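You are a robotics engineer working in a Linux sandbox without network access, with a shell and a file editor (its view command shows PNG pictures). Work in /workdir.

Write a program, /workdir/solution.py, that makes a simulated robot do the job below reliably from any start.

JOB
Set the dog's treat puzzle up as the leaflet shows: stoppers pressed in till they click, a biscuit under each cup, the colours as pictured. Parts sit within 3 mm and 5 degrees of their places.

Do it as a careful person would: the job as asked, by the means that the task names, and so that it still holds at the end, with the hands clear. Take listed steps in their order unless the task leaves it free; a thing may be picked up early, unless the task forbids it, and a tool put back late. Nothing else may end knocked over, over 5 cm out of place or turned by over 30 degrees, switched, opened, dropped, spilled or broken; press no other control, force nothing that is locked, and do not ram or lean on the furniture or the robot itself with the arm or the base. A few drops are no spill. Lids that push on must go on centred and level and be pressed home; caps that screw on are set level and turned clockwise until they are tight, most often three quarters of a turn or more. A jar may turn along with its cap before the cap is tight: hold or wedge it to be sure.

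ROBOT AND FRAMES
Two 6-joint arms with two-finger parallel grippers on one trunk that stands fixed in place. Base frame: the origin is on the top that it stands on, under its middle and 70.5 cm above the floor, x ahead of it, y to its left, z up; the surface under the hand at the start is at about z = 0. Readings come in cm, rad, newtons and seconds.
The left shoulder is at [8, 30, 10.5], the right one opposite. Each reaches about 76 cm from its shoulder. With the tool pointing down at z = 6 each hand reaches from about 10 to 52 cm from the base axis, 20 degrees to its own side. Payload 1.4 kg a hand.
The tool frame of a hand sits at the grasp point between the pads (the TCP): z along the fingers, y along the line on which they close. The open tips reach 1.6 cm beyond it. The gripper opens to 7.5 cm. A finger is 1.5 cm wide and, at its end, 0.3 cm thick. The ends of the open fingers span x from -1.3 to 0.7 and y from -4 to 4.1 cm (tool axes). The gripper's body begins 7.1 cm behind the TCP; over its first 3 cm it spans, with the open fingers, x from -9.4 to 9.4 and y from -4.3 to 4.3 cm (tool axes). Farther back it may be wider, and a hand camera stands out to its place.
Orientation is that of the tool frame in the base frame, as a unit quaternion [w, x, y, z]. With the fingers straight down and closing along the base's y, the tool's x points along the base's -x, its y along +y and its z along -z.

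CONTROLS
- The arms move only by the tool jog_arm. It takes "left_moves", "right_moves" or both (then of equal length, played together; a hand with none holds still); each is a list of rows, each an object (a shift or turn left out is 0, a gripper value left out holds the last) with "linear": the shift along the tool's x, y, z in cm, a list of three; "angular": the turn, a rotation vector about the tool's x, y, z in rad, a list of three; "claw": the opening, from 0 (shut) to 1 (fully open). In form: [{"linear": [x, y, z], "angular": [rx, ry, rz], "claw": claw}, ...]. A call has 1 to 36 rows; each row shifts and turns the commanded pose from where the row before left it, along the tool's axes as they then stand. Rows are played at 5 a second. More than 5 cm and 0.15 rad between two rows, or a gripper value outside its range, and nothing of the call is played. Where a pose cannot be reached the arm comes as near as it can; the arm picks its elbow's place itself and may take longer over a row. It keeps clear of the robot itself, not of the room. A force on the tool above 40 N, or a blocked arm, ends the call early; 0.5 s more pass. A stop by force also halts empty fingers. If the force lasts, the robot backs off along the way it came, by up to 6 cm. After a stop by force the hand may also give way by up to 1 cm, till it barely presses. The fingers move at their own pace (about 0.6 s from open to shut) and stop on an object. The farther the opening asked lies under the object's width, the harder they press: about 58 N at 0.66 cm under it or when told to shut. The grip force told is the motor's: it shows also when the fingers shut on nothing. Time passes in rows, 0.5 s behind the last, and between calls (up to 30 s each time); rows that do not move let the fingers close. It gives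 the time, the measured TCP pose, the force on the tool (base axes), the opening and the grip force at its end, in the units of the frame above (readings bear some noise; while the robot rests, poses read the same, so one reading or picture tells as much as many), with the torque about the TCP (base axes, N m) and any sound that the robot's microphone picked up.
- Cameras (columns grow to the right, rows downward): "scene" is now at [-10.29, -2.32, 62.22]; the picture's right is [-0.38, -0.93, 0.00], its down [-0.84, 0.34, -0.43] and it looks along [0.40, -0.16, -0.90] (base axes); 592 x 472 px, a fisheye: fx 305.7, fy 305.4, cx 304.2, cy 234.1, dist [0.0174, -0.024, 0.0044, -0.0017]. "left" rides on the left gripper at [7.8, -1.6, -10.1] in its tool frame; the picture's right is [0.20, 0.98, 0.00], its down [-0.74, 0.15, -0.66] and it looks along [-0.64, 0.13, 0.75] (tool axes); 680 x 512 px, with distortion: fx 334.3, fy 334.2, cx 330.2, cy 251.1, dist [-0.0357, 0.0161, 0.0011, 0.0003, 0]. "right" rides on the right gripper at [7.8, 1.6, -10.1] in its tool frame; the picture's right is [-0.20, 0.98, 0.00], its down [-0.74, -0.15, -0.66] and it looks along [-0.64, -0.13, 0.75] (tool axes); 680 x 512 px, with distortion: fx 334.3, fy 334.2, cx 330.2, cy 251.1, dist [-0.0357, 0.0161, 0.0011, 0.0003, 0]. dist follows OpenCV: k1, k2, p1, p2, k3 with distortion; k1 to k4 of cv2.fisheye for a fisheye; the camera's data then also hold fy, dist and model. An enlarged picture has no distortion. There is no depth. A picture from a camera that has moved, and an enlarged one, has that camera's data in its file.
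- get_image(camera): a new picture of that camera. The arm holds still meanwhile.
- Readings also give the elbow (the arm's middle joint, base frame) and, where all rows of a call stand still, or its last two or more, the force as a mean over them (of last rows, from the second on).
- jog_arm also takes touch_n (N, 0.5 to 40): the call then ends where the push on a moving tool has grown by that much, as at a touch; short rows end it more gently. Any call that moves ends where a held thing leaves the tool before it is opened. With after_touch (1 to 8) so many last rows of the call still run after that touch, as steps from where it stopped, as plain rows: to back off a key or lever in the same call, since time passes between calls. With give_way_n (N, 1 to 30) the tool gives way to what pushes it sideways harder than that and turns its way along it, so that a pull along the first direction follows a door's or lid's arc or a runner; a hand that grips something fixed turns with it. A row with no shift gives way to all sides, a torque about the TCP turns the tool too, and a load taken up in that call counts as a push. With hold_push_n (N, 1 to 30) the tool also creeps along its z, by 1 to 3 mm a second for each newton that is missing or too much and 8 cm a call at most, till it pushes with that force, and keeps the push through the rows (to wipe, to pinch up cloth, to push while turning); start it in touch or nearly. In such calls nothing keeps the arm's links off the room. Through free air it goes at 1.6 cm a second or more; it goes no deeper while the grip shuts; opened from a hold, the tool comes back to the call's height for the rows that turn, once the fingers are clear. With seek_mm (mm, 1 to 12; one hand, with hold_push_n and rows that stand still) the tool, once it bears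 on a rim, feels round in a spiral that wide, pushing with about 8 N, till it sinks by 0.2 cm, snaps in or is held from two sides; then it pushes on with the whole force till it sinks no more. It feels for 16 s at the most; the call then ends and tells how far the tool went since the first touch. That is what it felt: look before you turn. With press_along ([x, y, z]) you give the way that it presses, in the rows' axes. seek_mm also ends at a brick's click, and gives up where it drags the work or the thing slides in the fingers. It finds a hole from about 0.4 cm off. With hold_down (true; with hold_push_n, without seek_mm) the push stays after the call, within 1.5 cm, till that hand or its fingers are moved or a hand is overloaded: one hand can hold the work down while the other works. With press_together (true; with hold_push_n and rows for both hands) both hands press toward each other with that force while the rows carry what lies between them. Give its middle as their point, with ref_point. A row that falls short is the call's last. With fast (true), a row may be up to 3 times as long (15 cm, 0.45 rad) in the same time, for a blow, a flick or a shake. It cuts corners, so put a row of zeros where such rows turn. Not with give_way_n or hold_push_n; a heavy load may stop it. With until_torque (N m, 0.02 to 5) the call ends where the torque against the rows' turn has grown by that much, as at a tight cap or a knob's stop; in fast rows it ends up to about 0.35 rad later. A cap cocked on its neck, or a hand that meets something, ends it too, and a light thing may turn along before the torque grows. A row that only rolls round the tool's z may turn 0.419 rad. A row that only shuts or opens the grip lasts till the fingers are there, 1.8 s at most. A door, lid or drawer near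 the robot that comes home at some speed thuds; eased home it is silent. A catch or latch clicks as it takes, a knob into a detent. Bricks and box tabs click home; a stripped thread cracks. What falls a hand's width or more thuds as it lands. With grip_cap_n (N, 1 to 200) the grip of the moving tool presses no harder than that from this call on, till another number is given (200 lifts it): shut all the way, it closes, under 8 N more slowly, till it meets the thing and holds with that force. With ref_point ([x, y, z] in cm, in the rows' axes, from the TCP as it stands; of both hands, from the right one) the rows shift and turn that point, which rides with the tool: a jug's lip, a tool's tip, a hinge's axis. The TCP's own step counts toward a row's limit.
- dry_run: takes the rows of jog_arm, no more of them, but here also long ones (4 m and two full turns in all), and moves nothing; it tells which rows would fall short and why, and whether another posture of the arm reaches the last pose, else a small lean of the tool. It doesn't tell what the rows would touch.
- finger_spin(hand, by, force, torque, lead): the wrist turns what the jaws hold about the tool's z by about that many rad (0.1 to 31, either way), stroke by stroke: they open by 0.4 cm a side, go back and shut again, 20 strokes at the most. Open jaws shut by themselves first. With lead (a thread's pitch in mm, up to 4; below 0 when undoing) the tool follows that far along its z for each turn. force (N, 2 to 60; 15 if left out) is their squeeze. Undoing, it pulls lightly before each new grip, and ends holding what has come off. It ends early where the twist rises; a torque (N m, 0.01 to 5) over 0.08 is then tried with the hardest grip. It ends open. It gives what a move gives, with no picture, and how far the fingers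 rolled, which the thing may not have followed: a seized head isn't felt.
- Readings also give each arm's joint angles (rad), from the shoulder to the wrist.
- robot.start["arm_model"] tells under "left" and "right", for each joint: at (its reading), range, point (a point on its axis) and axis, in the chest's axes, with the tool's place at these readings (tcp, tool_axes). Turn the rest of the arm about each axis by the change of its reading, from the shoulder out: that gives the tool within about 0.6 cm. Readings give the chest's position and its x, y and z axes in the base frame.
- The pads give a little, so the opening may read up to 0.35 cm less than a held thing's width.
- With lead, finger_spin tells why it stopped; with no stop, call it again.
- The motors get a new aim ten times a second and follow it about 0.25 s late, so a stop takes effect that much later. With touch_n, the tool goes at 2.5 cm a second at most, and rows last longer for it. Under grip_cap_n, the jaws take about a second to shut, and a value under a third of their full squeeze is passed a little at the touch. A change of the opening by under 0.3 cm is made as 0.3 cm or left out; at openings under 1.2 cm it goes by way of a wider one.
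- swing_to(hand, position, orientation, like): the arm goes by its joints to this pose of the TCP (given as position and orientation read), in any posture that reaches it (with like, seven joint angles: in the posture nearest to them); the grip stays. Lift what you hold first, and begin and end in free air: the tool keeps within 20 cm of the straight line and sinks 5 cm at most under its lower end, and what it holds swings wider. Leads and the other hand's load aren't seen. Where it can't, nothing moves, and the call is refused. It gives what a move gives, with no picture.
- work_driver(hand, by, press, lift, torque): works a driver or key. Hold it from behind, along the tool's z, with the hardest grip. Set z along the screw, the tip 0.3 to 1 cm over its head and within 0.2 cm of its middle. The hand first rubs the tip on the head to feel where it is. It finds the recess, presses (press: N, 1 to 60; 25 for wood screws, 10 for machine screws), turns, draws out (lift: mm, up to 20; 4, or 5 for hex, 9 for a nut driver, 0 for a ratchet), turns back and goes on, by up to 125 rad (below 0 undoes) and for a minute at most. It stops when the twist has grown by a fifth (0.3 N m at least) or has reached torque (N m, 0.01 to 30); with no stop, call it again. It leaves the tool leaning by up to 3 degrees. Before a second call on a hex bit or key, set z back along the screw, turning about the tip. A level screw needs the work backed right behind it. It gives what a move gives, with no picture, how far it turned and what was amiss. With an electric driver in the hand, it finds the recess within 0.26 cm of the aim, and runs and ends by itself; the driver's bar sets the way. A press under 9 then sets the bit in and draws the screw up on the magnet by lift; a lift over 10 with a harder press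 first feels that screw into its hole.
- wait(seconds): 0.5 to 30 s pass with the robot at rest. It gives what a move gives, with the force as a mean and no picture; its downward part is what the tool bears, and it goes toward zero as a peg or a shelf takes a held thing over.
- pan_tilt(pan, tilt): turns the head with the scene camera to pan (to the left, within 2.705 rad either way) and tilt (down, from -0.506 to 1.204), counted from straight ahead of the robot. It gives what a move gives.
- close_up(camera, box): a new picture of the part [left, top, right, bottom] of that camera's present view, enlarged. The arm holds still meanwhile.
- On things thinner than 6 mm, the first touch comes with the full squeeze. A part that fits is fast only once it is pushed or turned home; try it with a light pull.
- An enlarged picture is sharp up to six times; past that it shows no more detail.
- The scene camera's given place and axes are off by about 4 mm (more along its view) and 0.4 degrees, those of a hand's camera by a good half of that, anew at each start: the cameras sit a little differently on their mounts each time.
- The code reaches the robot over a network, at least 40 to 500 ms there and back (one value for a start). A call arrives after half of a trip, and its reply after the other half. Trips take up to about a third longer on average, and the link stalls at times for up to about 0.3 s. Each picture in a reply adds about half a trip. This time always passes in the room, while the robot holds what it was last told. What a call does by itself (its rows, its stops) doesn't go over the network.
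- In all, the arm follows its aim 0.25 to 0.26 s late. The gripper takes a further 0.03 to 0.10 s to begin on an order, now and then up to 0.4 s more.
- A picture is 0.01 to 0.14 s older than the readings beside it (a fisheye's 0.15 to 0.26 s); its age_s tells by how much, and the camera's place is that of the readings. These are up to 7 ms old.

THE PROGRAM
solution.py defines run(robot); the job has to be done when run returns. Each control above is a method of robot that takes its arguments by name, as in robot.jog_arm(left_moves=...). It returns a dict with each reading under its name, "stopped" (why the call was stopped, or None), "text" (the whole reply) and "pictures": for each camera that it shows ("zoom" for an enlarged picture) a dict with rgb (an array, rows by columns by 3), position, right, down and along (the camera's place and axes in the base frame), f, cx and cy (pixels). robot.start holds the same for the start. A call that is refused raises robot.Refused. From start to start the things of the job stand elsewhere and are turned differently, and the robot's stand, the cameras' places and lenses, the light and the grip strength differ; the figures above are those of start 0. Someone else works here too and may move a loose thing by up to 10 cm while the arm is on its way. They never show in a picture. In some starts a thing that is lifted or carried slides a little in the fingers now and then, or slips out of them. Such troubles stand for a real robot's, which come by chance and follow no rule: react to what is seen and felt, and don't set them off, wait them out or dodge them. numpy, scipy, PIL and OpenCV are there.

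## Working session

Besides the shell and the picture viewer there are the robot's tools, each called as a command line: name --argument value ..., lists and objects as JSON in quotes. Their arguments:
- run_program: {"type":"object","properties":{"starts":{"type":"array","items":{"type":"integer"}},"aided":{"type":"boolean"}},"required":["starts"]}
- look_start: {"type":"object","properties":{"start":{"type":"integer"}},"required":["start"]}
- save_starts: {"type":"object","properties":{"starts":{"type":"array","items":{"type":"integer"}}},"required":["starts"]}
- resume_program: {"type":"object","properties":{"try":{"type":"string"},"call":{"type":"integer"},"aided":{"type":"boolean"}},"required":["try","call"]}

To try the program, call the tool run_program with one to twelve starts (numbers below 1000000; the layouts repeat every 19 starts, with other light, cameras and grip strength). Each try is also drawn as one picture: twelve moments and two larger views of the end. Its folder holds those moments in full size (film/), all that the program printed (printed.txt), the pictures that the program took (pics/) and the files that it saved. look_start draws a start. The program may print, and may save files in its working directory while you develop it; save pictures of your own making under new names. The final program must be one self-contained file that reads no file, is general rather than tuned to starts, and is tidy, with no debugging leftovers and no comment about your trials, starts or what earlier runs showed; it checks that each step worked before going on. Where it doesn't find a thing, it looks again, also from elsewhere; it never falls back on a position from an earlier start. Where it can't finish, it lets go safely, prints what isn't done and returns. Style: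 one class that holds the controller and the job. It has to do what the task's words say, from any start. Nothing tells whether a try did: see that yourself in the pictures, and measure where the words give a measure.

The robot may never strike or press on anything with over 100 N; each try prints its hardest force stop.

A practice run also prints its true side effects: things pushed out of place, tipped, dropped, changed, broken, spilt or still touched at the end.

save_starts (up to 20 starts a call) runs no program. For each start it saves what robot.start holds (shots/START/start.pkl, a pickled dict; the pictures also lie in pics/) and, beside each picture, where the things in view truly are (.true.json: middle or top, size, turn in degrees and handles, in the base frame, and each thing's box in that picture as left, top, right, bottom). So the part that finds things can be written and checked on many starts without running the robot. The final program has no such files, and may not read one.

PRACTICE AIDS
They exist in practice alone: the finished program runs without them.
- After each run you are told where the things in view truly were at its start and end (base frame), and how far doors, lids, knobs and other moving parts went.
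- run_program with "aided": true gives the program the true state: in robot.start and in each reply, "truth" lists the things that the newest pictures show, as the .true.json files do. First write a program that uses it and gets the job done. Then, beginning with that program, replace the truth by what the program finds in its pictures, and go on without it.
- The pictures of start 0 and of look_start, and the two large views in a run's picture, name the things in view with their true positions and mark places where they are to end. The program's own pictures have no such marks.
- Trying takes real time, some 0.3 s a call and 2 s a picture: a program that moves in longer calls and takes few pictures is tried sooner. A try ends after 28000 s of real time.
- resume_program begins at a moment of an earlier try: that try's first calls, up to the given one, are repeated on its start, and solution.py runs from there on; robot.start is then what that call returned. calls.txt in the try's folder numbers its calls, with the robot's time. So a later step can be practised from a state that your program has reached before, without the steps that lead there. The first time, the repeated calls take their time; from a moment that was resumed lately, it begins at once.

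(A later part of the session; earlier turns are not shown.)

```bash
cd /workdir && ls && cat build.sh && wc -l src/*.py && cat src/b_parts.py
```

```text
build.sh
dev.py
ed.py
kin.py
layouts.py
lg.sh
pics
refit.py
resume.py
runs
scene.py
shapefit.py
shots
show.py
sm.sh
solution.py
src
start0
tmp
util.py
view.py
vis.py
#!/bin/sh
cd /workdir
cat src/a_geom.py src/b_parts.py src/c_arm.py src/d_job.py > tmp/core.py
if [ "$1" = final ]; then cp tmp/core.py solution.py; else cat tmp/core.py src/z_dev.py > solution.py; fi
python3 -m py_compile solution.py && wc -l solution.py; rm -rf __pycache__
   573 src/a_geom.py
   201 src/b_parts.py
   211 src/c_arm.py
   801 src/d_job.py
   263 src/z_dev.py
  2049 total


# ---------------------------------------------------------------- the puzzle's parts
# The board's x axis points from its wells to its mortises. A part's origin is the middle of its underside,
# but a bottle's lies between its pins.

WOOD, WHITE = (205, 165, 105), (225, 224, 220)
BOARD_SIZE, BOARD_TOP, TRAY_FLOOR = (9.2, 12.5), 2.4, 0.4  # the size is counted from the middle
FRAME_HEIGHT = 12.7  # of the uprights over the board
COLUMNS = (8.3, 0.0, -8.3)
MORTISES = [shift(5, y, 0.9) for y in COLUMNS]
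CRADLES = [shift(5, y, 13.15) for y in (4.15, -4.15)]
WELLS = [shift(-5, y, 1.9) for y in COLUMNS]
HOLLOWS = [shift(-5, y, 1.52) for y in COLUMNS]
MOUTH = shift(z=1.19)
PAD = np.array([-0.3, 0, 0.9])


def upright_solids():
    solids = [[(1.5, -2, 2, -0.8, 0.8), (11.85, -2, 2, -0.8, 0.8)],
              [(0, -1.37, 1.37, -0.67, 0.67), (0.13, -1.5, 1.5, -0.8, 0.8), (1.5, -1.5, 1.5, -0.8, 0.8)]]
    prong = (11.85, 0.47, 2), (13.4, 0.47, 2), (13.8, 0.685, 2), (14.2, 0.9, 1.6)
    solids += [[(z, side * inner, side * outer, -0.8, 0.8) for z, inner, outer in prong] for side in (-1, 1)]
    return [stack(*layers, step=0.11, most=24) for layers in solids]


def pin_solids(side):
    collar, pin = lathe((0.8, 1.9), (0.8, 3.08), (0.66, 3.22)), lathe((0.4, 3.22), (0.4, 3.86), (0.26, 4))
    return [moved(turn(X * side * 90 * DEG), solid) for solid in (collar, pin)]


def board_rims():
    corners = np.array([(1.55, 0.85), (-1.55, 0.85), (-1.55, -0.85), (1.55, -0.85)])
    for y in COLUMNS:
        yield rim((-5, y, BOARD_TOP), 2.72)
        for a, b in zip(corners, np.roll(corners, 1, axis=0)):
            inward = np.r_[-0.2 * unit(a + b), -1]
            yield line_samples(np.r_[a + (5, y), BOARD_TOP], np.r_[b + (5, y), BOARD_TOP], Z, inward, 0.15)


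def board_with(items):
    """The board with these parts in their seats, as one shape."""
    slab = stack((0, -9.2, 9.2, -12.5, 12.5), (BOARD_TOP, -9.2, 9.2, -12.5, 12.5), step=0.4)
    solids = [slab] + [moved(item.seat, solid) for item in items for solid in item.kind.solids]
    colours = [(235, 195, 130)] + [colour for item in items for colour in item.kind.colours]
    return shape(solids, colours, board_rims(), name="board", grain=0.5)


def tray_rim(*blocks):
    """What stands up from a tray's floor: its walls, and the blocks of a rack."""
    sides = [stack((0, *side), (1.2, *side), step=0.6) for side in ((10.3, 11, -14, 14), (-10, 10, 14.3, 15))]
    return shape([moved(turn(Z * yaw * DEG), side) for side in sides for yaw in (0, 180)]
                 + [stack((TRAY_FLOOR, *block), (2, *block), step=0.4) for block in blocks])


def grasps(*kinds):
    """Ways to hold a standing part, from (turn about it, height of the pads, its width there, dislike)."""
    return [SimpleNamespace(T=tool_pose(Z * height, yaw, lean) @ shift(*-PAD), width=width,
                            cost=dislike + ((lean - 22) / 12) ** 2)
            for yaw, height, width, dislike in kinds for lean in (-6, 1, 8, 15, 22, 29, 36, 43)]


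def part(name, solids, colours, rims=(), **facts):
    """A loose part, which looks the same after a turn by `period`.

    `force` is the grip on it (None if it is brittle) and `push` the most that it is pushed home with.
    It is carried to `hover` above its seat and can first touch the seat from `entry` above.
    Once dropped it may lie in one of its `falls` or be propped up in one of its `leans`, both given as
    (tilt, turn about itself). It is then taken at one of its `waists`, and comes to stand if it is let go
    at a tilt of no more than `steady`.
    """
    return shape(solids, colours, rims, name=name, grain=0.3, **facts)


def cup(name, colour):
    solids = [lathe((2.5, 0), (2.61, 0.11), (2.61, 0.8), (2.0, 3.4), (1.2, 3.9)),
              lathe((1.2, 3.9), (1.2, 5.5), (1.0, 5.7))]
    return part(name, solids, [colour] * 2, period=15, grasps=grasps((0, 5.0, 2.4, 0)), printed=0.65 * np.array(colour),
                force=18, push=4, entry=0.5, hover=3.5, waists=[4.7, 5.1], steady=35,
                falls=[(103, 0)], leans=[(22, 0), (80, 0), (125, 0)])


BOARD = board_with([])
TRAY = shape([stack((0, -10.3, 10.3, -14.3, 14.3), (1.2, -11, 11, -15, 15), step=0.5)], [(100, 125, 95)],
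             name="tray", grain=0.5)
RIM = tray_rim()
RIM_WITH_RACK = tray_rim((2.85, 3.55, -9.9, 9.9), (6.85, 7.55, -9.9, 9.9), (3.55, 6.85, -9.9, -8.45),
                         (3.55, 6.85, -6.55, -0.95), (3.55, 6.85, 0.95, 6.55), (3.55, 6.85, 8.45, 9.9))
LEAFLET = shape([stack((0, 0, 19, -21, 21), (26.4, 14.5, 14.6, -21, 21), step=0.8)], [(185, 183, 175)],
                name="leaflet", grain=0.8)
PAGE = np.array([unit((14.5, 0, 26.4)), Y, (0, 0, 0)])
PICTURED_WELLS = np.array([(2.2, y, 4.05) for y in (-12.2, -15.3, -18.3)])
UPRIGHT = part("upright", upright_solids(), [WOOD] * 4, period=180, grasps=grasps((0, 9.5, 1.6, 0), (90, 10.5, 4.0, 6)),
               force=55, push=8, entry=1.5, hover=3.5, waists=[9.0, 7.5, 10.8, 5.0], steady=0,
               falls=[(90, 90), (90, 0)], leans=[(78, 90), (102, 90), (78, 0), (102, 0)])
BOTTLE = part("bottle", [lathe((1.92, -6.66), (2.1, -6.48), (2.1, 1.84)), *pin_solids(1), *pin_solids(-1)],
              [(205, 122, 52)] + [WHITE] * 4, [rim(Z * 1.84, 1.74)], period=180,
              grasps=grasps((90, -1.8, 4.2, 0), (70, -1.8, 4.2, 0.5), (110, -1.8, 4.2, 0.5), (0, 1.8, 4.2, 12)),
              force=25, push=4, entry=2.75, hover=5.0, waists=[-3.0, -2.0, -4.6], steady=15,
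              falls=[(90, 25), (90, -25)], leans=[(72, 0), (108, 0), (72, 60), (72, -60), (90, 90)])
STOPPER = part("stopper", [lathe((2.16, 0.65), (2.16, 1.76), (1.96, 1.96)), lathe((1.58, 0), (1.7, 0.18), (1.7, 0.65))],
               [WHITE] * 2, [rim(Z * 1.96, 0.7)], period=15, grasps=grasps((0, 1.6, 4.3, 0)),
               force=50, push=32, entry=0.65, hover=2.8, waists=[1.2], steady=65,
               falls=[(90, 0), (180, 0)], leans=[(25, 0), (60, 0), (120, 0), (155, 0)])
BISCUIT = part("biscuit", [lathe((1.2, 0), (1.45, 0.25), (1.45, 1.55), (1.2, 1.8))], [(135, 88, 58)], period=15,
               grasps=grasps((0, 1.45, 2.9, 0)), force=None, push=0, entry=0.4, hover=2.8, waists=[0.9], steady=45,
               falls=[(90, 0)], leans=[(25, 0), (60, 0)])
CUPS = [cup("red cup", (180, 60, 50)), cup("yellow cup", (215, 185, 70)), cup("blue cup", (60, 100, 165))]
KIT = [UPRIGHT] * 3 + [BOTTLE] * 2 + [STOPPER] * 2 + [BISCUIT] * 3 + CUPS
KINDS = {kind.name: kind for kind in KIT}


def resting(kind, rotation):
    """The pose in which a part that is turned so rests on the plane z = 0, with its middle over the origin."""
    x, y, _ = carry(rotation, kind.middle)
    return shift(-x, -y, -lowest(kind, rotation)) @ rotation


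def attitudes_of(kind, fallen):
    """The ways in which a part may stand or, after a fall, also lie or lean."""
    turns = [turn(Z * yaw * DEG) for yaw in (range(-90, 90, 10) if kind.period == 180 else [0])]
    for over, roll in kind.falls + kind.leans if fallen else ():
        yaws = np.arange(0, 360, min(15, 36 / kind.radius) / np.sin(over * DEG) if over < 180 else 360)
        turns += [turn(Z * yaw * DEG) @ turn(Y * over * DEG) @ turn(Z * roll * DEG) for yaw in yaws]
    return [resting(kind, rotation) for rotation in turns]


def settled(kind, T, eye, others):
    """A pose moved along the line of sight till the part rests on the table or on other things."""
    def is_free(T):
        return lowest(kind, T) > 0.1 and clearance([(kind, T)], others, 0) > -0.25

    if kind is BISCUIT and tilt(T) > 90:
        T = T @ turn_about(kind.middle, X * np.pi)
    sinks = is_free(T)
    step = shift(*(0.15 if sinks else -0.15) * unit(carry(T, kind.middle) - eye))
    for _ in range(30):
        if is_free(step @ T) != sinks:
            break
        T = step @ T
    return T


def fit_resting(view, kind, T, others, reach, tipping=0.6, tries=3):
    """Fits a part that can slide and turn where it rests, and tip by about so many degrees."""
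    upright_axes = from_axes(T[:3, :3], kind.middle)
    return fit(view, kind, T, (1, 1, 0.25, tipping, tipping, 8), reach, others, pivot=upright_axes, tries=tries)


def fit_loose(view, kind, T, others, fallen, reach, rounds=0):
    """Fits a loose part; in each further round also from turns in which it would look much the same."""
    def fit_from(start, reach, tries):
        if fallen:
            start = fit_resting(view, kind, settled(kind, start, view.T[:3, 3], others), others, reach, 8, tries).T
            return fit_resting(view, kind, settled(kind, start, view.T[:3, 3], others), others, 0.3, 4, 1)
        return fit_resting(view, kind, start, others, reach, tries=tries)

    turns = [Z * degrees for degrees in (-35, -15, 15, 35) if kind.period == 180]
    turns += [axis * degrees for axis in (X, Y) for degrees in (-20, 20) if fallen]
    best = fit_from(T, reach, 5 if reach > 0.75 else 3)
    for _ in range(rounds if turns else 0):
        other = best_of(fit_from(best.T @ turn_about(kind.middle, vector * DEG), 0.75, 2) for vector in turns)
        if other.score < best.score + 0.02:
            break
        best = other
    return best


def agreement(views, kind, T, others):
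    """How much the pictures, each of which may be a little off, speak for a pose or against it."""
    fits = [fit(view, kind, T, (0.4, 0.4, 0.4, 1, 1, 1), 0.7, others, tries=3) for view in views]
    return sum(result.sight * (clarity(view, kind, result.T, others) + result.score - 1.05)
               for view, result in zip(views, fits) if result.sight)


def pads_on(grip):
    """In a held part's frame: the point between the pads, with y across them and z along the part."""
    tool = inverse(grip)
    across = unit(tool[:3, 1] * [1, 1, 0])
    return from_axes([np.cross(across, Z), across, Z], carry(tool, PAD))


def slack(item):
    """How far a held part can slide before it leaves the fingers."""
    return max(0.1, item.kind.points[:, 2].max() - pads_on(item.grip)[2, 3])


def fit_held(view, kind, tool, grips, others, loose=False):
    """Fits a held part, which can only shift and turn as the pads let it, from each of the grips."""
    spread = (0.6, 0.12, 0.6, 2, 10) if loose else (0.6, 0.08, 0.6, 1, 8)
    return fit(view, kind, tool @ grips[0], (*spread, 8 if kind is BOTTLE else 0.7), 0.6, others,
               starts=[tool @ grip for grip in grips], pivot=pads_on(grips[0]), tries=4)


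def round_about(point, reach):
    """The ranges of x and y within reach of a point."""
    return point[:2, None] + (-reach, reach)


def table_places(x_range, y_range, z, step):
    return np.stack(np.meshgrid(np.arange(*x_range, step), np.arange(*y_range, step), [z]), -1).reshape(-1, 3)
```

```bash
cd /workdir && sed -n 1,420p src/d_job.py
```

```text
# ---------------------------------------------------------------- the job

SEEN, FOUND = 0.62, 0.66  # the clarity asked of a thing where it is expected, and elsewhere
FELT, HELD, NO_CAP = 2.5, 1.2, 200  # N of grip
PATIENCE = 9  # setbacks in one step


class TreatPuzzle:
    """Moves the arms, keeps track of the parts and builds the puzzle.

    A step that goes wrong raises RuntimeError; `build` then clears the hands, looks again and repeats it.
    """

    def __init__(self, robot):
        self.robot = robot
        self.arms = [make_arm(robot.start, name) for name in ("left", "right")]
        self.head_mount = np.eye(4)
        self.board = self.leaflet = None
        self.trays, self.loose, self.placed, self.doubts, self.steps = [], [], [], [], []
        self.drop = None
        self.sure = self.clicked = False
        self.setbacks, self.chance = 0, np.random.default_rng(0)
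        self.note(robot.start)

    # ------------------------------------------------------------ what stands where

    def things(self, *without):
        """Everything known that stands, as (shape, pose)."""
        items = [self.board, self.leaflet, *self.loose, *self.placed]
        items = [item for item in items if item and all(item is not other for other in without)]
        return [(item.kind, self.pose_of(item)) for item in items] + self.trays

    def pose_of(self, item):
        return self.board.T @ item.seat if hasattr(item, "seat") else item.T

    def forget(self, item):
        self.loose = [other for other in self.loose if other is not item]
        self.placed = [other for other in self.placed if other is not item]

    def missing(self):
        """How many parts of each name are not known to be anywhere."""
        known = self.loose + self.placed + [arm.held for arm in self.arms if arm.held]
        return Counter(kind.name for kind in KIT) - Counter(item.kind.name for item in known)

    def room(self, arm, tool, hand):
        """The free distance round a hand and what it holds, even if that slides, and their lowest height."""
        bodies = [(hand, tool)]
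        for depth in {0, max(0, slack(arm.held) - 1)} if arm.held else ():
            bodies.append((arm.held.kind, shift(z=-depth) @ tool @ arm.held.grip))
        obstacles = self.things() + ROBOT + ([] if arm.held else BOUNDS)
        return clearance(bodies, obstacles), min(lowest(body, T) for body, T in bodies)

    # ------------------------------------------------------------ moving

    def note(self, reply):
        """Takes over the readings and checks that the hands still have what they held."""
        self.clicked |= "snap" in reply.get("heard", "")
        for arm in self.arms:
            joints = np.array(reply[arm.name + "_joint angles"])[arm.moving]
            arm.q = joints_at(arm, read_tool(reply, arm.name), joints)
            arm.gap, arm.squeeze = reply[arm.name + "_finger_gap"], reply[arm.name + "_gripper_force"]
        for arm in self.arms:
            if arm.held and not self.clicked and (arm.gap < arm.held.width - 0.8 or arm.squeeze < HELD):
                name, arm.held, self.drop = arm.held.kind.name, None, (arm, tool_at(arm)[:3, 3])
                raise RuntimeError(f"the {name} has slipped out of the fingers")

    def jog(self, arm, rows, **options):
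        """Plays rows and returns the last reply; it ends early where the robot stops."""
        arm.parked = False
        for first in range(0, len(rows), 36):
            reply = self.robot.jog_arm(**{arm.name + "_moves": rows[first:first + 36]}, **options)
            self.note(reply)
            if reply["stopped"] or "out of reach" in reply["text"]:
                break
        return reply

    def move(self, arm, target, tolerance=0.3, pace=1.5, **options):
        """Moves the tool straight to a pose and tells whether nothing stopped it."""
        for _ in range(3):
            path = glide(arm, arm.q, target, pace)
            if self.jog(arm, rows_along(arm, path), **options)["stopped"]:
                return False
            if distance(tool_at(arm), tool_at(arm, path[-1])) < tolerance:
                break
        return True

    def route(self, arm, goal, hand):
        """The joint paths up, across and down to a goal. Parts are carried as low as is safe."""
        floor = 2.5 if arm.held and self.sure and not self.missing() else 17
        best = -np.inf, None
        for height, skirts in product(range(6, 36, 3), (False, True) if arm.held else (False,)):
            up, down = (glide(arm, q, shift(z=max(0, height - tool_at(arm, q)[2, 3])) @ tool_at(arm, q), margin=0.11)
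                        for q in (arm.q, goal))
            across = skirt(arm, up[-1], down[-1]) if skirts else sweep(up[-1], down[-1])
            rooms = np.array([self.room(arm, tool_at(arm, q), hand) for q in across[::2] + across[-1:]])
            spare = min(rooms[:, 0].min() - 1.8, rooms[:, 1].min() - floor)
            if spare > best[0] + 0.1 and np.abs(across[-1] - down[-1]).max() < 0.05:
                best = spare, (up, across, down[::-1])
            if best[0] >= -0.1:
                break
        return best[1]

    def travel(self, arm, target, gap=None, descend=True):
        """Lifts the hand, takes it across and brings it down to a pose."""
        goal = solve(arm, target)
        for _ in range(3):
            up, across, down = self.route(arm, goal, gripper(max(arm.gap, gap or 0), arm.side))
            path = up + across + (down if descend else [])
            rows, options = rows_along(arm, path), {}
            if gap is not None:
                rows[len(rows) // 2]["claw"], options["grip_cap_n"] = min(gap / 7.5, 1.0), NO_CAP
            reply = self.jog(arm, rows, **options)
            if not reply["stopped"] and distance(tool_at(arm), tool_at(arm, path[-1])) < 3:
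                return
            if "out of reach" not in reply["text"]:
                break
        raise RuntimeError(f"the {arm.name} arm was stopped on its way")

    def set_gap(self, arm, gap, **options):
        self.jog(arm, [{"claw": min(gap / 7.5, 1.0)}, {}, {}], **options)

    def rise(self, arm):
        """Lifts a hand straight up from among the things."""
        tool = tool_at(arm)
        if tool[2, 3] < 21:
            self.move(arm, shift(z=22 - tool[2, 3]) @ tool, tolerance=2)

    def use(self, arm):
        """Parks the other arms out of this one's way; with None, all arms out of the head's view."""
        for other in self.arms:
            if other is not arm and not other.parked:
                yaw = 105 * other.side
                self.travel(other, tool_pose(carry(level(other.points[0] * [1, 1, 0], yaw), (42, 0, 27)), yaw, 34))
                other.parked = True

    # ------------------------------------------------------------ seeing

    def look(self, arm):
        view = make_view(self.robot.get_image(camera=arm.name)["pictures"][arm.name])
        arm.q = joints_at(arm, view.T @ inverse(arm.read_mount), arm.q - arm.offsets)
        view.T = tool_at(arm) @ arm.mount
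        view.hiders = [(gripper(arm.gap + (0.7 if arm.held else 0), None), tool_at(arm))]
        return view

    def overview(self, point, width):
        """An enlarged picture from the head of the stretch of table round a point."""
        self.use(None)
        camera = make_view(self.robot.start["pictures"]["scene"])
        sight = np.asarray(point) - camera.T[:3, 3]
        down = np.arctan2(-sight[2], np.hypot(sight[0], sight[1]))
        self.note(self.robot.pan_tilt(pan=float(np.arctan2(sight[1], sight[0])), tilt=float(min(down, 1.2))))
        half = camera.f[0] * np.arctan(width / 2 / np.linalg.norm(sight))
        box = np.r_[np.maximum(camera.centre - half, 0), np.minimum(camera.centre + half, camera.size)]
        view = make_view(self.robot.close_up(camera="scene", box=box.astype(int).tolist())["pictures"]["zoom"])
        view.T = view.T @ self.head_mount
        return view

    def look_at(self, arm, point, askew=0):
        """Takes a picture of a place on the table with a hand's camera; after a setback from another side."""
        self.use(arm)
        base, point = arm.points[0] * [1, 1, 0], np.r_[point[:2], 0]
        yaw = bearing(arm, point) + (askew or self.chance.uniform(-1, 1) * min(45, 15 * self.whim()))
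        away = carry(level(point, yaw), (-9, 0, 0)) - base
        foot = base + unit(away) * max(np.linalg.norm(away), 17)
        for height in 21, 24, 27:
            target = tool_pose(foot + Z * height, yaw, 10)
            if self.room(arm, tool_at(arm, solve(arm, target)), gripper(7.5, arm.side))[0] > 2.5:
                break
        self.travel(arm, target, 7.5)
        return self.look(arm)

    @staticmethod
    def shows(view, kind, T, others, doubt=0.3):
        """Whether a picture leaves little doubt that a thing of this kind is at a pose."""
        return clarity(view, kind, T, others, doubt) > FOUND and colour_match(view, kind, T, others) > 0.47

    def find_board(self):
        """Finds the board, which lies flat on the table and so also shows how the head's camera is off."""
        attitudes = [level((0, 0, 0), yaw) for yaw in range(-45, 46, 3)]
        for point in (28, -8, 0), (28, 12, 0), (28, -28, 0):
            view = self.overview(point, 50)
            for guess in search(view, BOARD, attitudes, table_places((10, 50), (-40, 30), 0, 0.65), 5):
                others = [(item.kind, guess @ item.seat) for item in self.placed]
                result = fit(view, BOARD, guess, (2, 2, 1, 0.4, 0.4, 5), 1.25, others, tries=3)
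                if self.shows(view, BOARD, result.T, others, doubt=0.1):
                    self.board = SimpleNamespace(kind=BOARD, T=level((*result.T[:2, 3], 0), heading(result.T)))
                    self.head_mount = self.head_mount @ inverse(view.T) @ self.board.T @ inverse(result.T) @ view.T
                    return
        raise RuntimeError("the board is nowhere to be seen")

    def read_leaflet(self):
        """The cups in the order of the wells, as the leaflet's view from above has them."""
        attitudes = [level((0, 0, 0), yaw) for yaw in range(-30, 31, 3)]
        disc, slips = (table_places((-size, size), (-size, size), 0, 0.25) @ PAGE for size in (0.6, 2.0))
        pictured = slips[:, None, None] + PICTURED_WELLS[:, None] + disc
        for point in (50, 15, 10), (50, -10, 10), (45, 30, 10), (50, 5, 5):
            view = self.overview(point, 62)
            guesses = search(view, LEAFLET, attitudes, table_places((25, 60), (-45, 45), 0, 1.0), 5)
            fits = [fit(view, LEAFLET, T, (2, 2, 0.3, 0.3, 0.3, 5), 2.0, tries=3) for T in guesses]
            for result in sorted(fits, key=lambda result: -result.score):
                if self.shows(view, LEAFLET, result.T, []):
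                    self.leaflet = SimpleNamespace(kind=LEAFLET, T=result.T)
                    colours = np.median(sample(view.smooth, project(view, carry(result.T, pictured))), axis=2)
                    matches = [(resemblance(colours, [cup.printed for cup in order]).min(1).max(), order)
                               for order in permutations(CUPS)]
                    (match, order), (second, _) = sorted(matches, key=lambda match: -match[0])[:2]
                    if match > max(0.2, 1.5 * second):
                        return order
        raise RuntimeError("the leaflet cannot be read")

    def find_trays(self, views):
        """Finds the trays; the one in which the uprights stand has a rack on their side."""
        self.trays, others, found = [], self.things(), []
        attitudes = [level((0, 0, 0), yaw) for yaw in range(-30, 31, 4)]
        for view in views:
            for guess in search(view, TRAY, attitudes, table_places((12, 45), (-60, 45), 0, 0.8), 3):
                T = fit(view, TRAY, guess, (1, 1, 0.2, 0.3, 0.3, 3), 1.0, others, tries=3).T
                found.append((clarity(view, TRAY, T, others, doubt=0.3), level((*T[:2, 3], 0), heading(T))))
        for clear, T in sorted(found, key=lambda entry: -entry[0]):
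            if clear > FOUND and all(distance(T, other) > 20 for _, other in self.trays):
                uprights = [(inverse(T) @ item.T)[:2, 3] for item in self.loose if item.kind is UPRIGHT]
                sides = [np.sign(x) for x, y in uprights if abs(x) < 11 and abs(y) < 15]
                self.trays.append((RIM_WITH_RACK if sides else RIM, T @ turn(Z * np.pi * (sum(sides) < 0))))

    def has_room(self, kind, T):
        """Whether a part could be at a pose without taking another one's place."""
        middle, things = shift(*kind.middle), self.things()
        gaps = [distance(T @ middle, place @ middle) for other, place in things if other is kind]
        return min(gaps, default=99) > max(2.4, kind.radius / 2) and clearance([(kind, T)], things, 0) > -0.95

    def spot(self, view, kind, others, fallen, area, count=1):
        """The poses at which a picture may show a loose part of a kind, of which there are so many."""
        places = table_places(*area, TRAY_FLOOR / 2, 1.3 * kind.grain)
        over_board = carry(inverse(self.board.T), places)[:, :2]
        places[(np.abs(over_board) < BOARD_SIZE).all(1), 2] = BOARD_TOP
        if fallen and kind is STOPPER:
            places = np.vstack([places, places[(np.abs(over_board - (5, 0)) < (2.5, 10)).all(1)] + Z * FRAME_HEIGHT])
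        variants = 4 if fallen else 3 if kind.period == 180 else 1
        guesses = search(view, kind, attitudes_of(kind, fallen), places, (count + 5) * variants, variants)
        guesses += [self.board.T @ seat @ shift(z=height) for other, seat in self.undone()[:1]
                    for height in (0, kind.entry) if fallen and other is kind]
        poses = [fit_loose(view, kind, T, others, fallen, 0.75).T for T in guesses
                 if clearance([(kind, T)], [other for other in others if other[0] is not BOARD], 0) > -1]
        ranked = sorted(((clarity(view, kind, T, others, doubt=0.3), T) for T in poses), key=lambda entry: -entry[0])
        poses = [T for clear, T in ranked[:count + 2] if clear > 0.5]
        poses += [T @ turn_about(kind.middle, Y * np.pi) for T in poses if fallen]
        poses += [T @ turn_about(kind.middle, Z * np.pi / 2) for T in poses if fallen and kind is UPRIGHT]
        poses = [fit_loose(view, kind, T, others, fallen, 0.5, rounds=3).T for T in poses]
        return [T for T in poses if self.shows(view, kind, T, others)]

    def collect(self, views, fallen, area=((6, 52), (-60, 50)), earlier=()):
        """Adds the missing parts that the pictures show, unless they or earlier ones speak more against them.

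        Those that a closer look has belied count less. Returns the sightings that were not believed.
        """
        unsure, witnesses = [], [*earlier, *views]
        for name, count in self.missing().items():
            kind, others, found = KINDS[name], self.things(), []
            for view in views:
                for T in self.spot(view, kind, others, fallen, area, count):
                    doubts = sum(1 + (angle(T, item.T) < 12) for item in self.doubts if distance(T, item.T) < 1.5)
                    cost = 0.15 * doubts - agreement(witnesses, kind, T, others)
                    found.append(SimpleNamespace(kind=kind, T=T, fallen=fallen, views=list(witnesses), cost=cost))
            self.adopt([item for item in found if item.cost < 0])
            unsure += [item for item in found if item.cost >= 0]
        return unsure

    def adopt(self, sightings):
        for item in cheapest(sightings):
            if self.missing()[item.kind.name] and self.has_room(item.kind, item.T):
                self.loose.append(item)

    def track(self, view, item, reach, rounds=0):
        """Measures a loose part again and tells whether it is still there."""
        kind, others = item.kind, self.things(item)
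        result = fit_loose(view, kind, item.T, others, item.fallen, reach, rounds)
        poses = [result.T] if result.sight > 0.4 and clarity(view, kind, result.T, others) > SEEN else []
        if item.fallen:
            poses += self.spot(view, kind, others, True, round_about(carry(item.T, kind.middle), 3))
        if len(poses) > 1:
            item.views.append(view)
            poses.sort(key=lambda T: -agreement(item.views, kind, T, others))
        item.T = poses[0] if poses else item.T
        return bool(poses)

    def survey(self, fallen):
        """Checks the standing parts with the head, and looks for all others. Returns the head's pictures."""
        views = [self.overview(point, 48) for point in ((29, 23, 2), (29, -42, 4), (26, -9, 2))]
        self.loose = [item for item in self.loose
                      if not item.fallen and any(self.track(view, item, 0.75) for view in views)]
        if self.drop and self.missing():
            self.collect(views + [self.look_at(*self.drop)], fallen, round_about(self.drop[1], 13))
        self.collect(views, fallen)
        if len(self.trays) < 2:
            self.find_trays(views)
        return views

    def hunt(self, fallen, views):
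        """Looks with the hands' cameras, from one place after another, for the parts that are still missing."""
        (left, right), behind, unsure = self.arms, carry(self.board.T, (13, 0, 0))[:2], []
        looks = [(right, (28, -42), 0), (right, (22, -54), 0), (left, (28, 26), 0), (left, (22, 2), 0),
                 (left, (26, 40), 0), (right, (44, -36), 0), (right, (18, -16), 0), (right, (34, -12), 0),
                 (right, behind - (0, 4), 50), (left, behind + (0, 4), -25)]
        if self.drop:
            looks.sort(key=lambda look: np.linalg.norm(look[1] - self.drop[1][:2]))
        for look in looks:
            if self.missing():
                view = self.look_at(*look)
                unsure += self.collect([view], fallen, earlier=views)
                views = [*views, view]
        self.adopt([item for item in unsure if fallen])

    def sight_board(self, arm, view, first):
        """Where a hand's picture has the board; at first the arm's errors may put it far from its place."""
        T = self.board.T
        if first:
            attitudes = [turn((np.array(step) - 1) * 4 * DEG) @ pose(T[:3, :3]) for step in np.ndindex(3, 3, 3)]
            places = T[:3, 3] + np.vstack([table_places((-4, 4), (-4, 4), z, 0.65) for z in (-1.5, 0, 1.5)])
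            starts = search(view, BOARD, attitudes, places, 5)
            result = fit(view, BOARD, T, (2, 2, 2, 4, 4, 4), 1.2, starts=starts, tries=3)
        else:
            wrist = inverse(T) @ tool_at(arm) @ shift(z=-12)
            result = fit(view, BOARD, T, (1, 1, 1, 4, 4, 4), 1.2, pivot=wrist, tries=6)
        if clarity(view, BOARD, result.T) > FOUND:
            return result.T
        if first:
            raise RuntimeError("the board is not where it was")
        return self.sight_board(arm, view, True)

    def calibrate(self, arm):
        """Finds the camera's place from the fingers, and the arm's errors from three views of the board."""
        self.use(arm)
        sightings = []
        for aside, roll, lean, height in (-4, 0, 16, 12), (10, 30, 35, 18), (6, 40, 5, 9):
            point = carry(self.board.T, (0, aside * arm.side, BOARD_TOP))
            target = tool_pose(point, bearing(arm, point) + roll * arm.side, lean) @ shift(z=-height)
            if sightings:
                self.jog(arm, rows_along(arm, sweep(arm.q, solve(arm, target))))
            else:
                self.travel(arm, target)
            view, tool = self.look(arm), tool_at(arm)
            if not sightings:
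                bare = SimpleNamespace(**{**vars(view), "hiders": []})
                fingers = fit(bare, gripper(arm.gap, None), tool, (0.2, 0.2, 0.2, 0.1, 0.1, 0.1), 0.7, pivot=np.eye(4))
                arm.mount = inverse(fingers.T) @ view.T
                view.T = tool @ arm.mount
            joints = arm.q - arm.offsets
            sightings.append((joints, self.board.T @ inverse(self.sight_board(arm, view, not sightings)) @ tool))
            arm.offsets, arm.base = fit_errors(arm, sightings)
            arm.q = joints + arm.offsets

    def measure_held(self, arm, view):
        """Measures how a part sits in the fingers, and looks along it whether it has slid."""
        item, kind, tool, others = arm.held, arm.held.kind, tool_at(arm), self.things()
        result = fit_held(view, kind, tool, [item.taken, item.grip], others)
        rolls = (0, -7, 7) if kind is BOTTLE else (0,)
        slid = best_of(fit_held(view, kind, tool, [item.grip @ level(-Z * depth, roll) for roll in rolls], others, True)
                       for depth in np.arange(0.5, slack(item) + 0.5, 0.6))
        if slid.score > result.score + 0.05 and clarity(view, kind, slid.T) > SEEN:
            grips = [inverse(tool) @ slid.T @ shift(x, 0, z) for x in (0, -0.4, 0.4) for z in (0, -0.3, 0.3)]
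            result = fit_held(view, kind, tool, grips, others, True)
            item.taken = inverse(tool) @ result.T
        if clarity(view, kind, result.T, others) < SEEN:
            raise RuntimeError(f"the {kind.name} is not seen in the fingers")
        item.grip = inverse(tool) @ result.T
        return result.T

    def measure_seat(self, view, kind, seat, hiders, reach=0.6):
        """Where a seat is now, from the board and the parts that it holds."""
        uprights = [item for item in self.placed if item.kind is UPRIGHT]
        others, model = self.things(self.board, *uprights) + hiders, board_with(uprights)
        board = fit(view, model, self.board.T, (0.5, 0.5, 0.3, 0.3, 0.3, 1.5), reach, others, tries=5)
        if clarity(view, model, board.T, others) < SEEN:
            raise RuntimeError("the board is not where it was")
        if kind is not STOPPER:
            self.board.T = board.T
            return board.T @ seat
        bottle = min((item for item in self.placed if item.kind is BOTTLE), key=lambda item: distance(item.seat, seat))
        others, spread = self.things(bottle) + hiders, (0.2, 0.3, 0.2, 0.7, 4, 1)
        result = fit(view, BOTTLE, board.T @ bottle.seat, spread, 0.6, others, pivot=np.eye(4), tries=3)
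        if clarity(view, BOTTLE, result.T, others) > SEEN:
            bottle.hangs = inverse(board.T) @ result.T
        return board.T @ bottle.hangs @ inverse(bottle.seat) @ seat

    def misplaced(self, view, item):
        """Whether a picture clearly shows that a part is not in its seat."""
        kind = item.kind
        goal = self.measure_seat(view, kind, item.seat, [] if kind is UPRIGHT else [(kind, self.pose_of(item))])
        others, spin = self.things(item), kind.period == 180
        snug = fit(view, kind, goal, (0.1, 0.1, 0.1, 1.5, 1.5, 0.1 + spin), 0.3, others, tries=3)
        free = fit(view, kind, goal, (0.6, 0.6, 0.6, 6, 6, 0.1 + 6 * spin), 0.9, others, tries=5)
        off = distance(goal @ shift(*kind.middle), free.T @ shift(*kind.middle)) > 0.35 or angle(goal, free.T) > 5
        absent = clarity(view, kind, snug.T, [other for other in others if other[0] is not BOARD]) < 0.45
        return snug.sight > 0.3 and (absent or off and free.score > snug.score + 0.15)

    def inspect(self):
        """Checks from the head that the parts are still in their seats, and takes back the steps of the others."""
        self.find_board()
        view = self.overview(carry(self.board.T, (0, 0, 6)), 36)
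        for item in self.placed[::-1]:
            if self.misplaced(view, item):
                print(f"Setback: a {item.kind.name} is no longer in its place")
                self.forget(item)

    # ------------------------------------------------------------ planning

    def whim(self):
        """A random cost, so that a step that has gone wrong is not tried in the same way each time."""
        return self.chance.uniform(0, 2 * self.setbacks)

    def strain(self, arm, tool, lift, margin):
        """How badly a pose suits an arm; infinite unless it reaches the pose and can lift the tool from it."""
        if abs(wrap(heading(tool) + 180 - bearing(arm, tool[:3, 3]))) > 115:
            return np.inf
        q, raised = solve(arm, tool, margin=margin), shift(z=lift) @ tool
        if not (reaches(arm, tool, q) and reaches(arm, raised, solve(arm, raised, q, margin))):
            return np.inf
        return ((q[4] - np.pi / 2) / 0.6) ** 2 + q[5] ** 2 + max(0, -tool[1, 3] * arm.side - 16)
```

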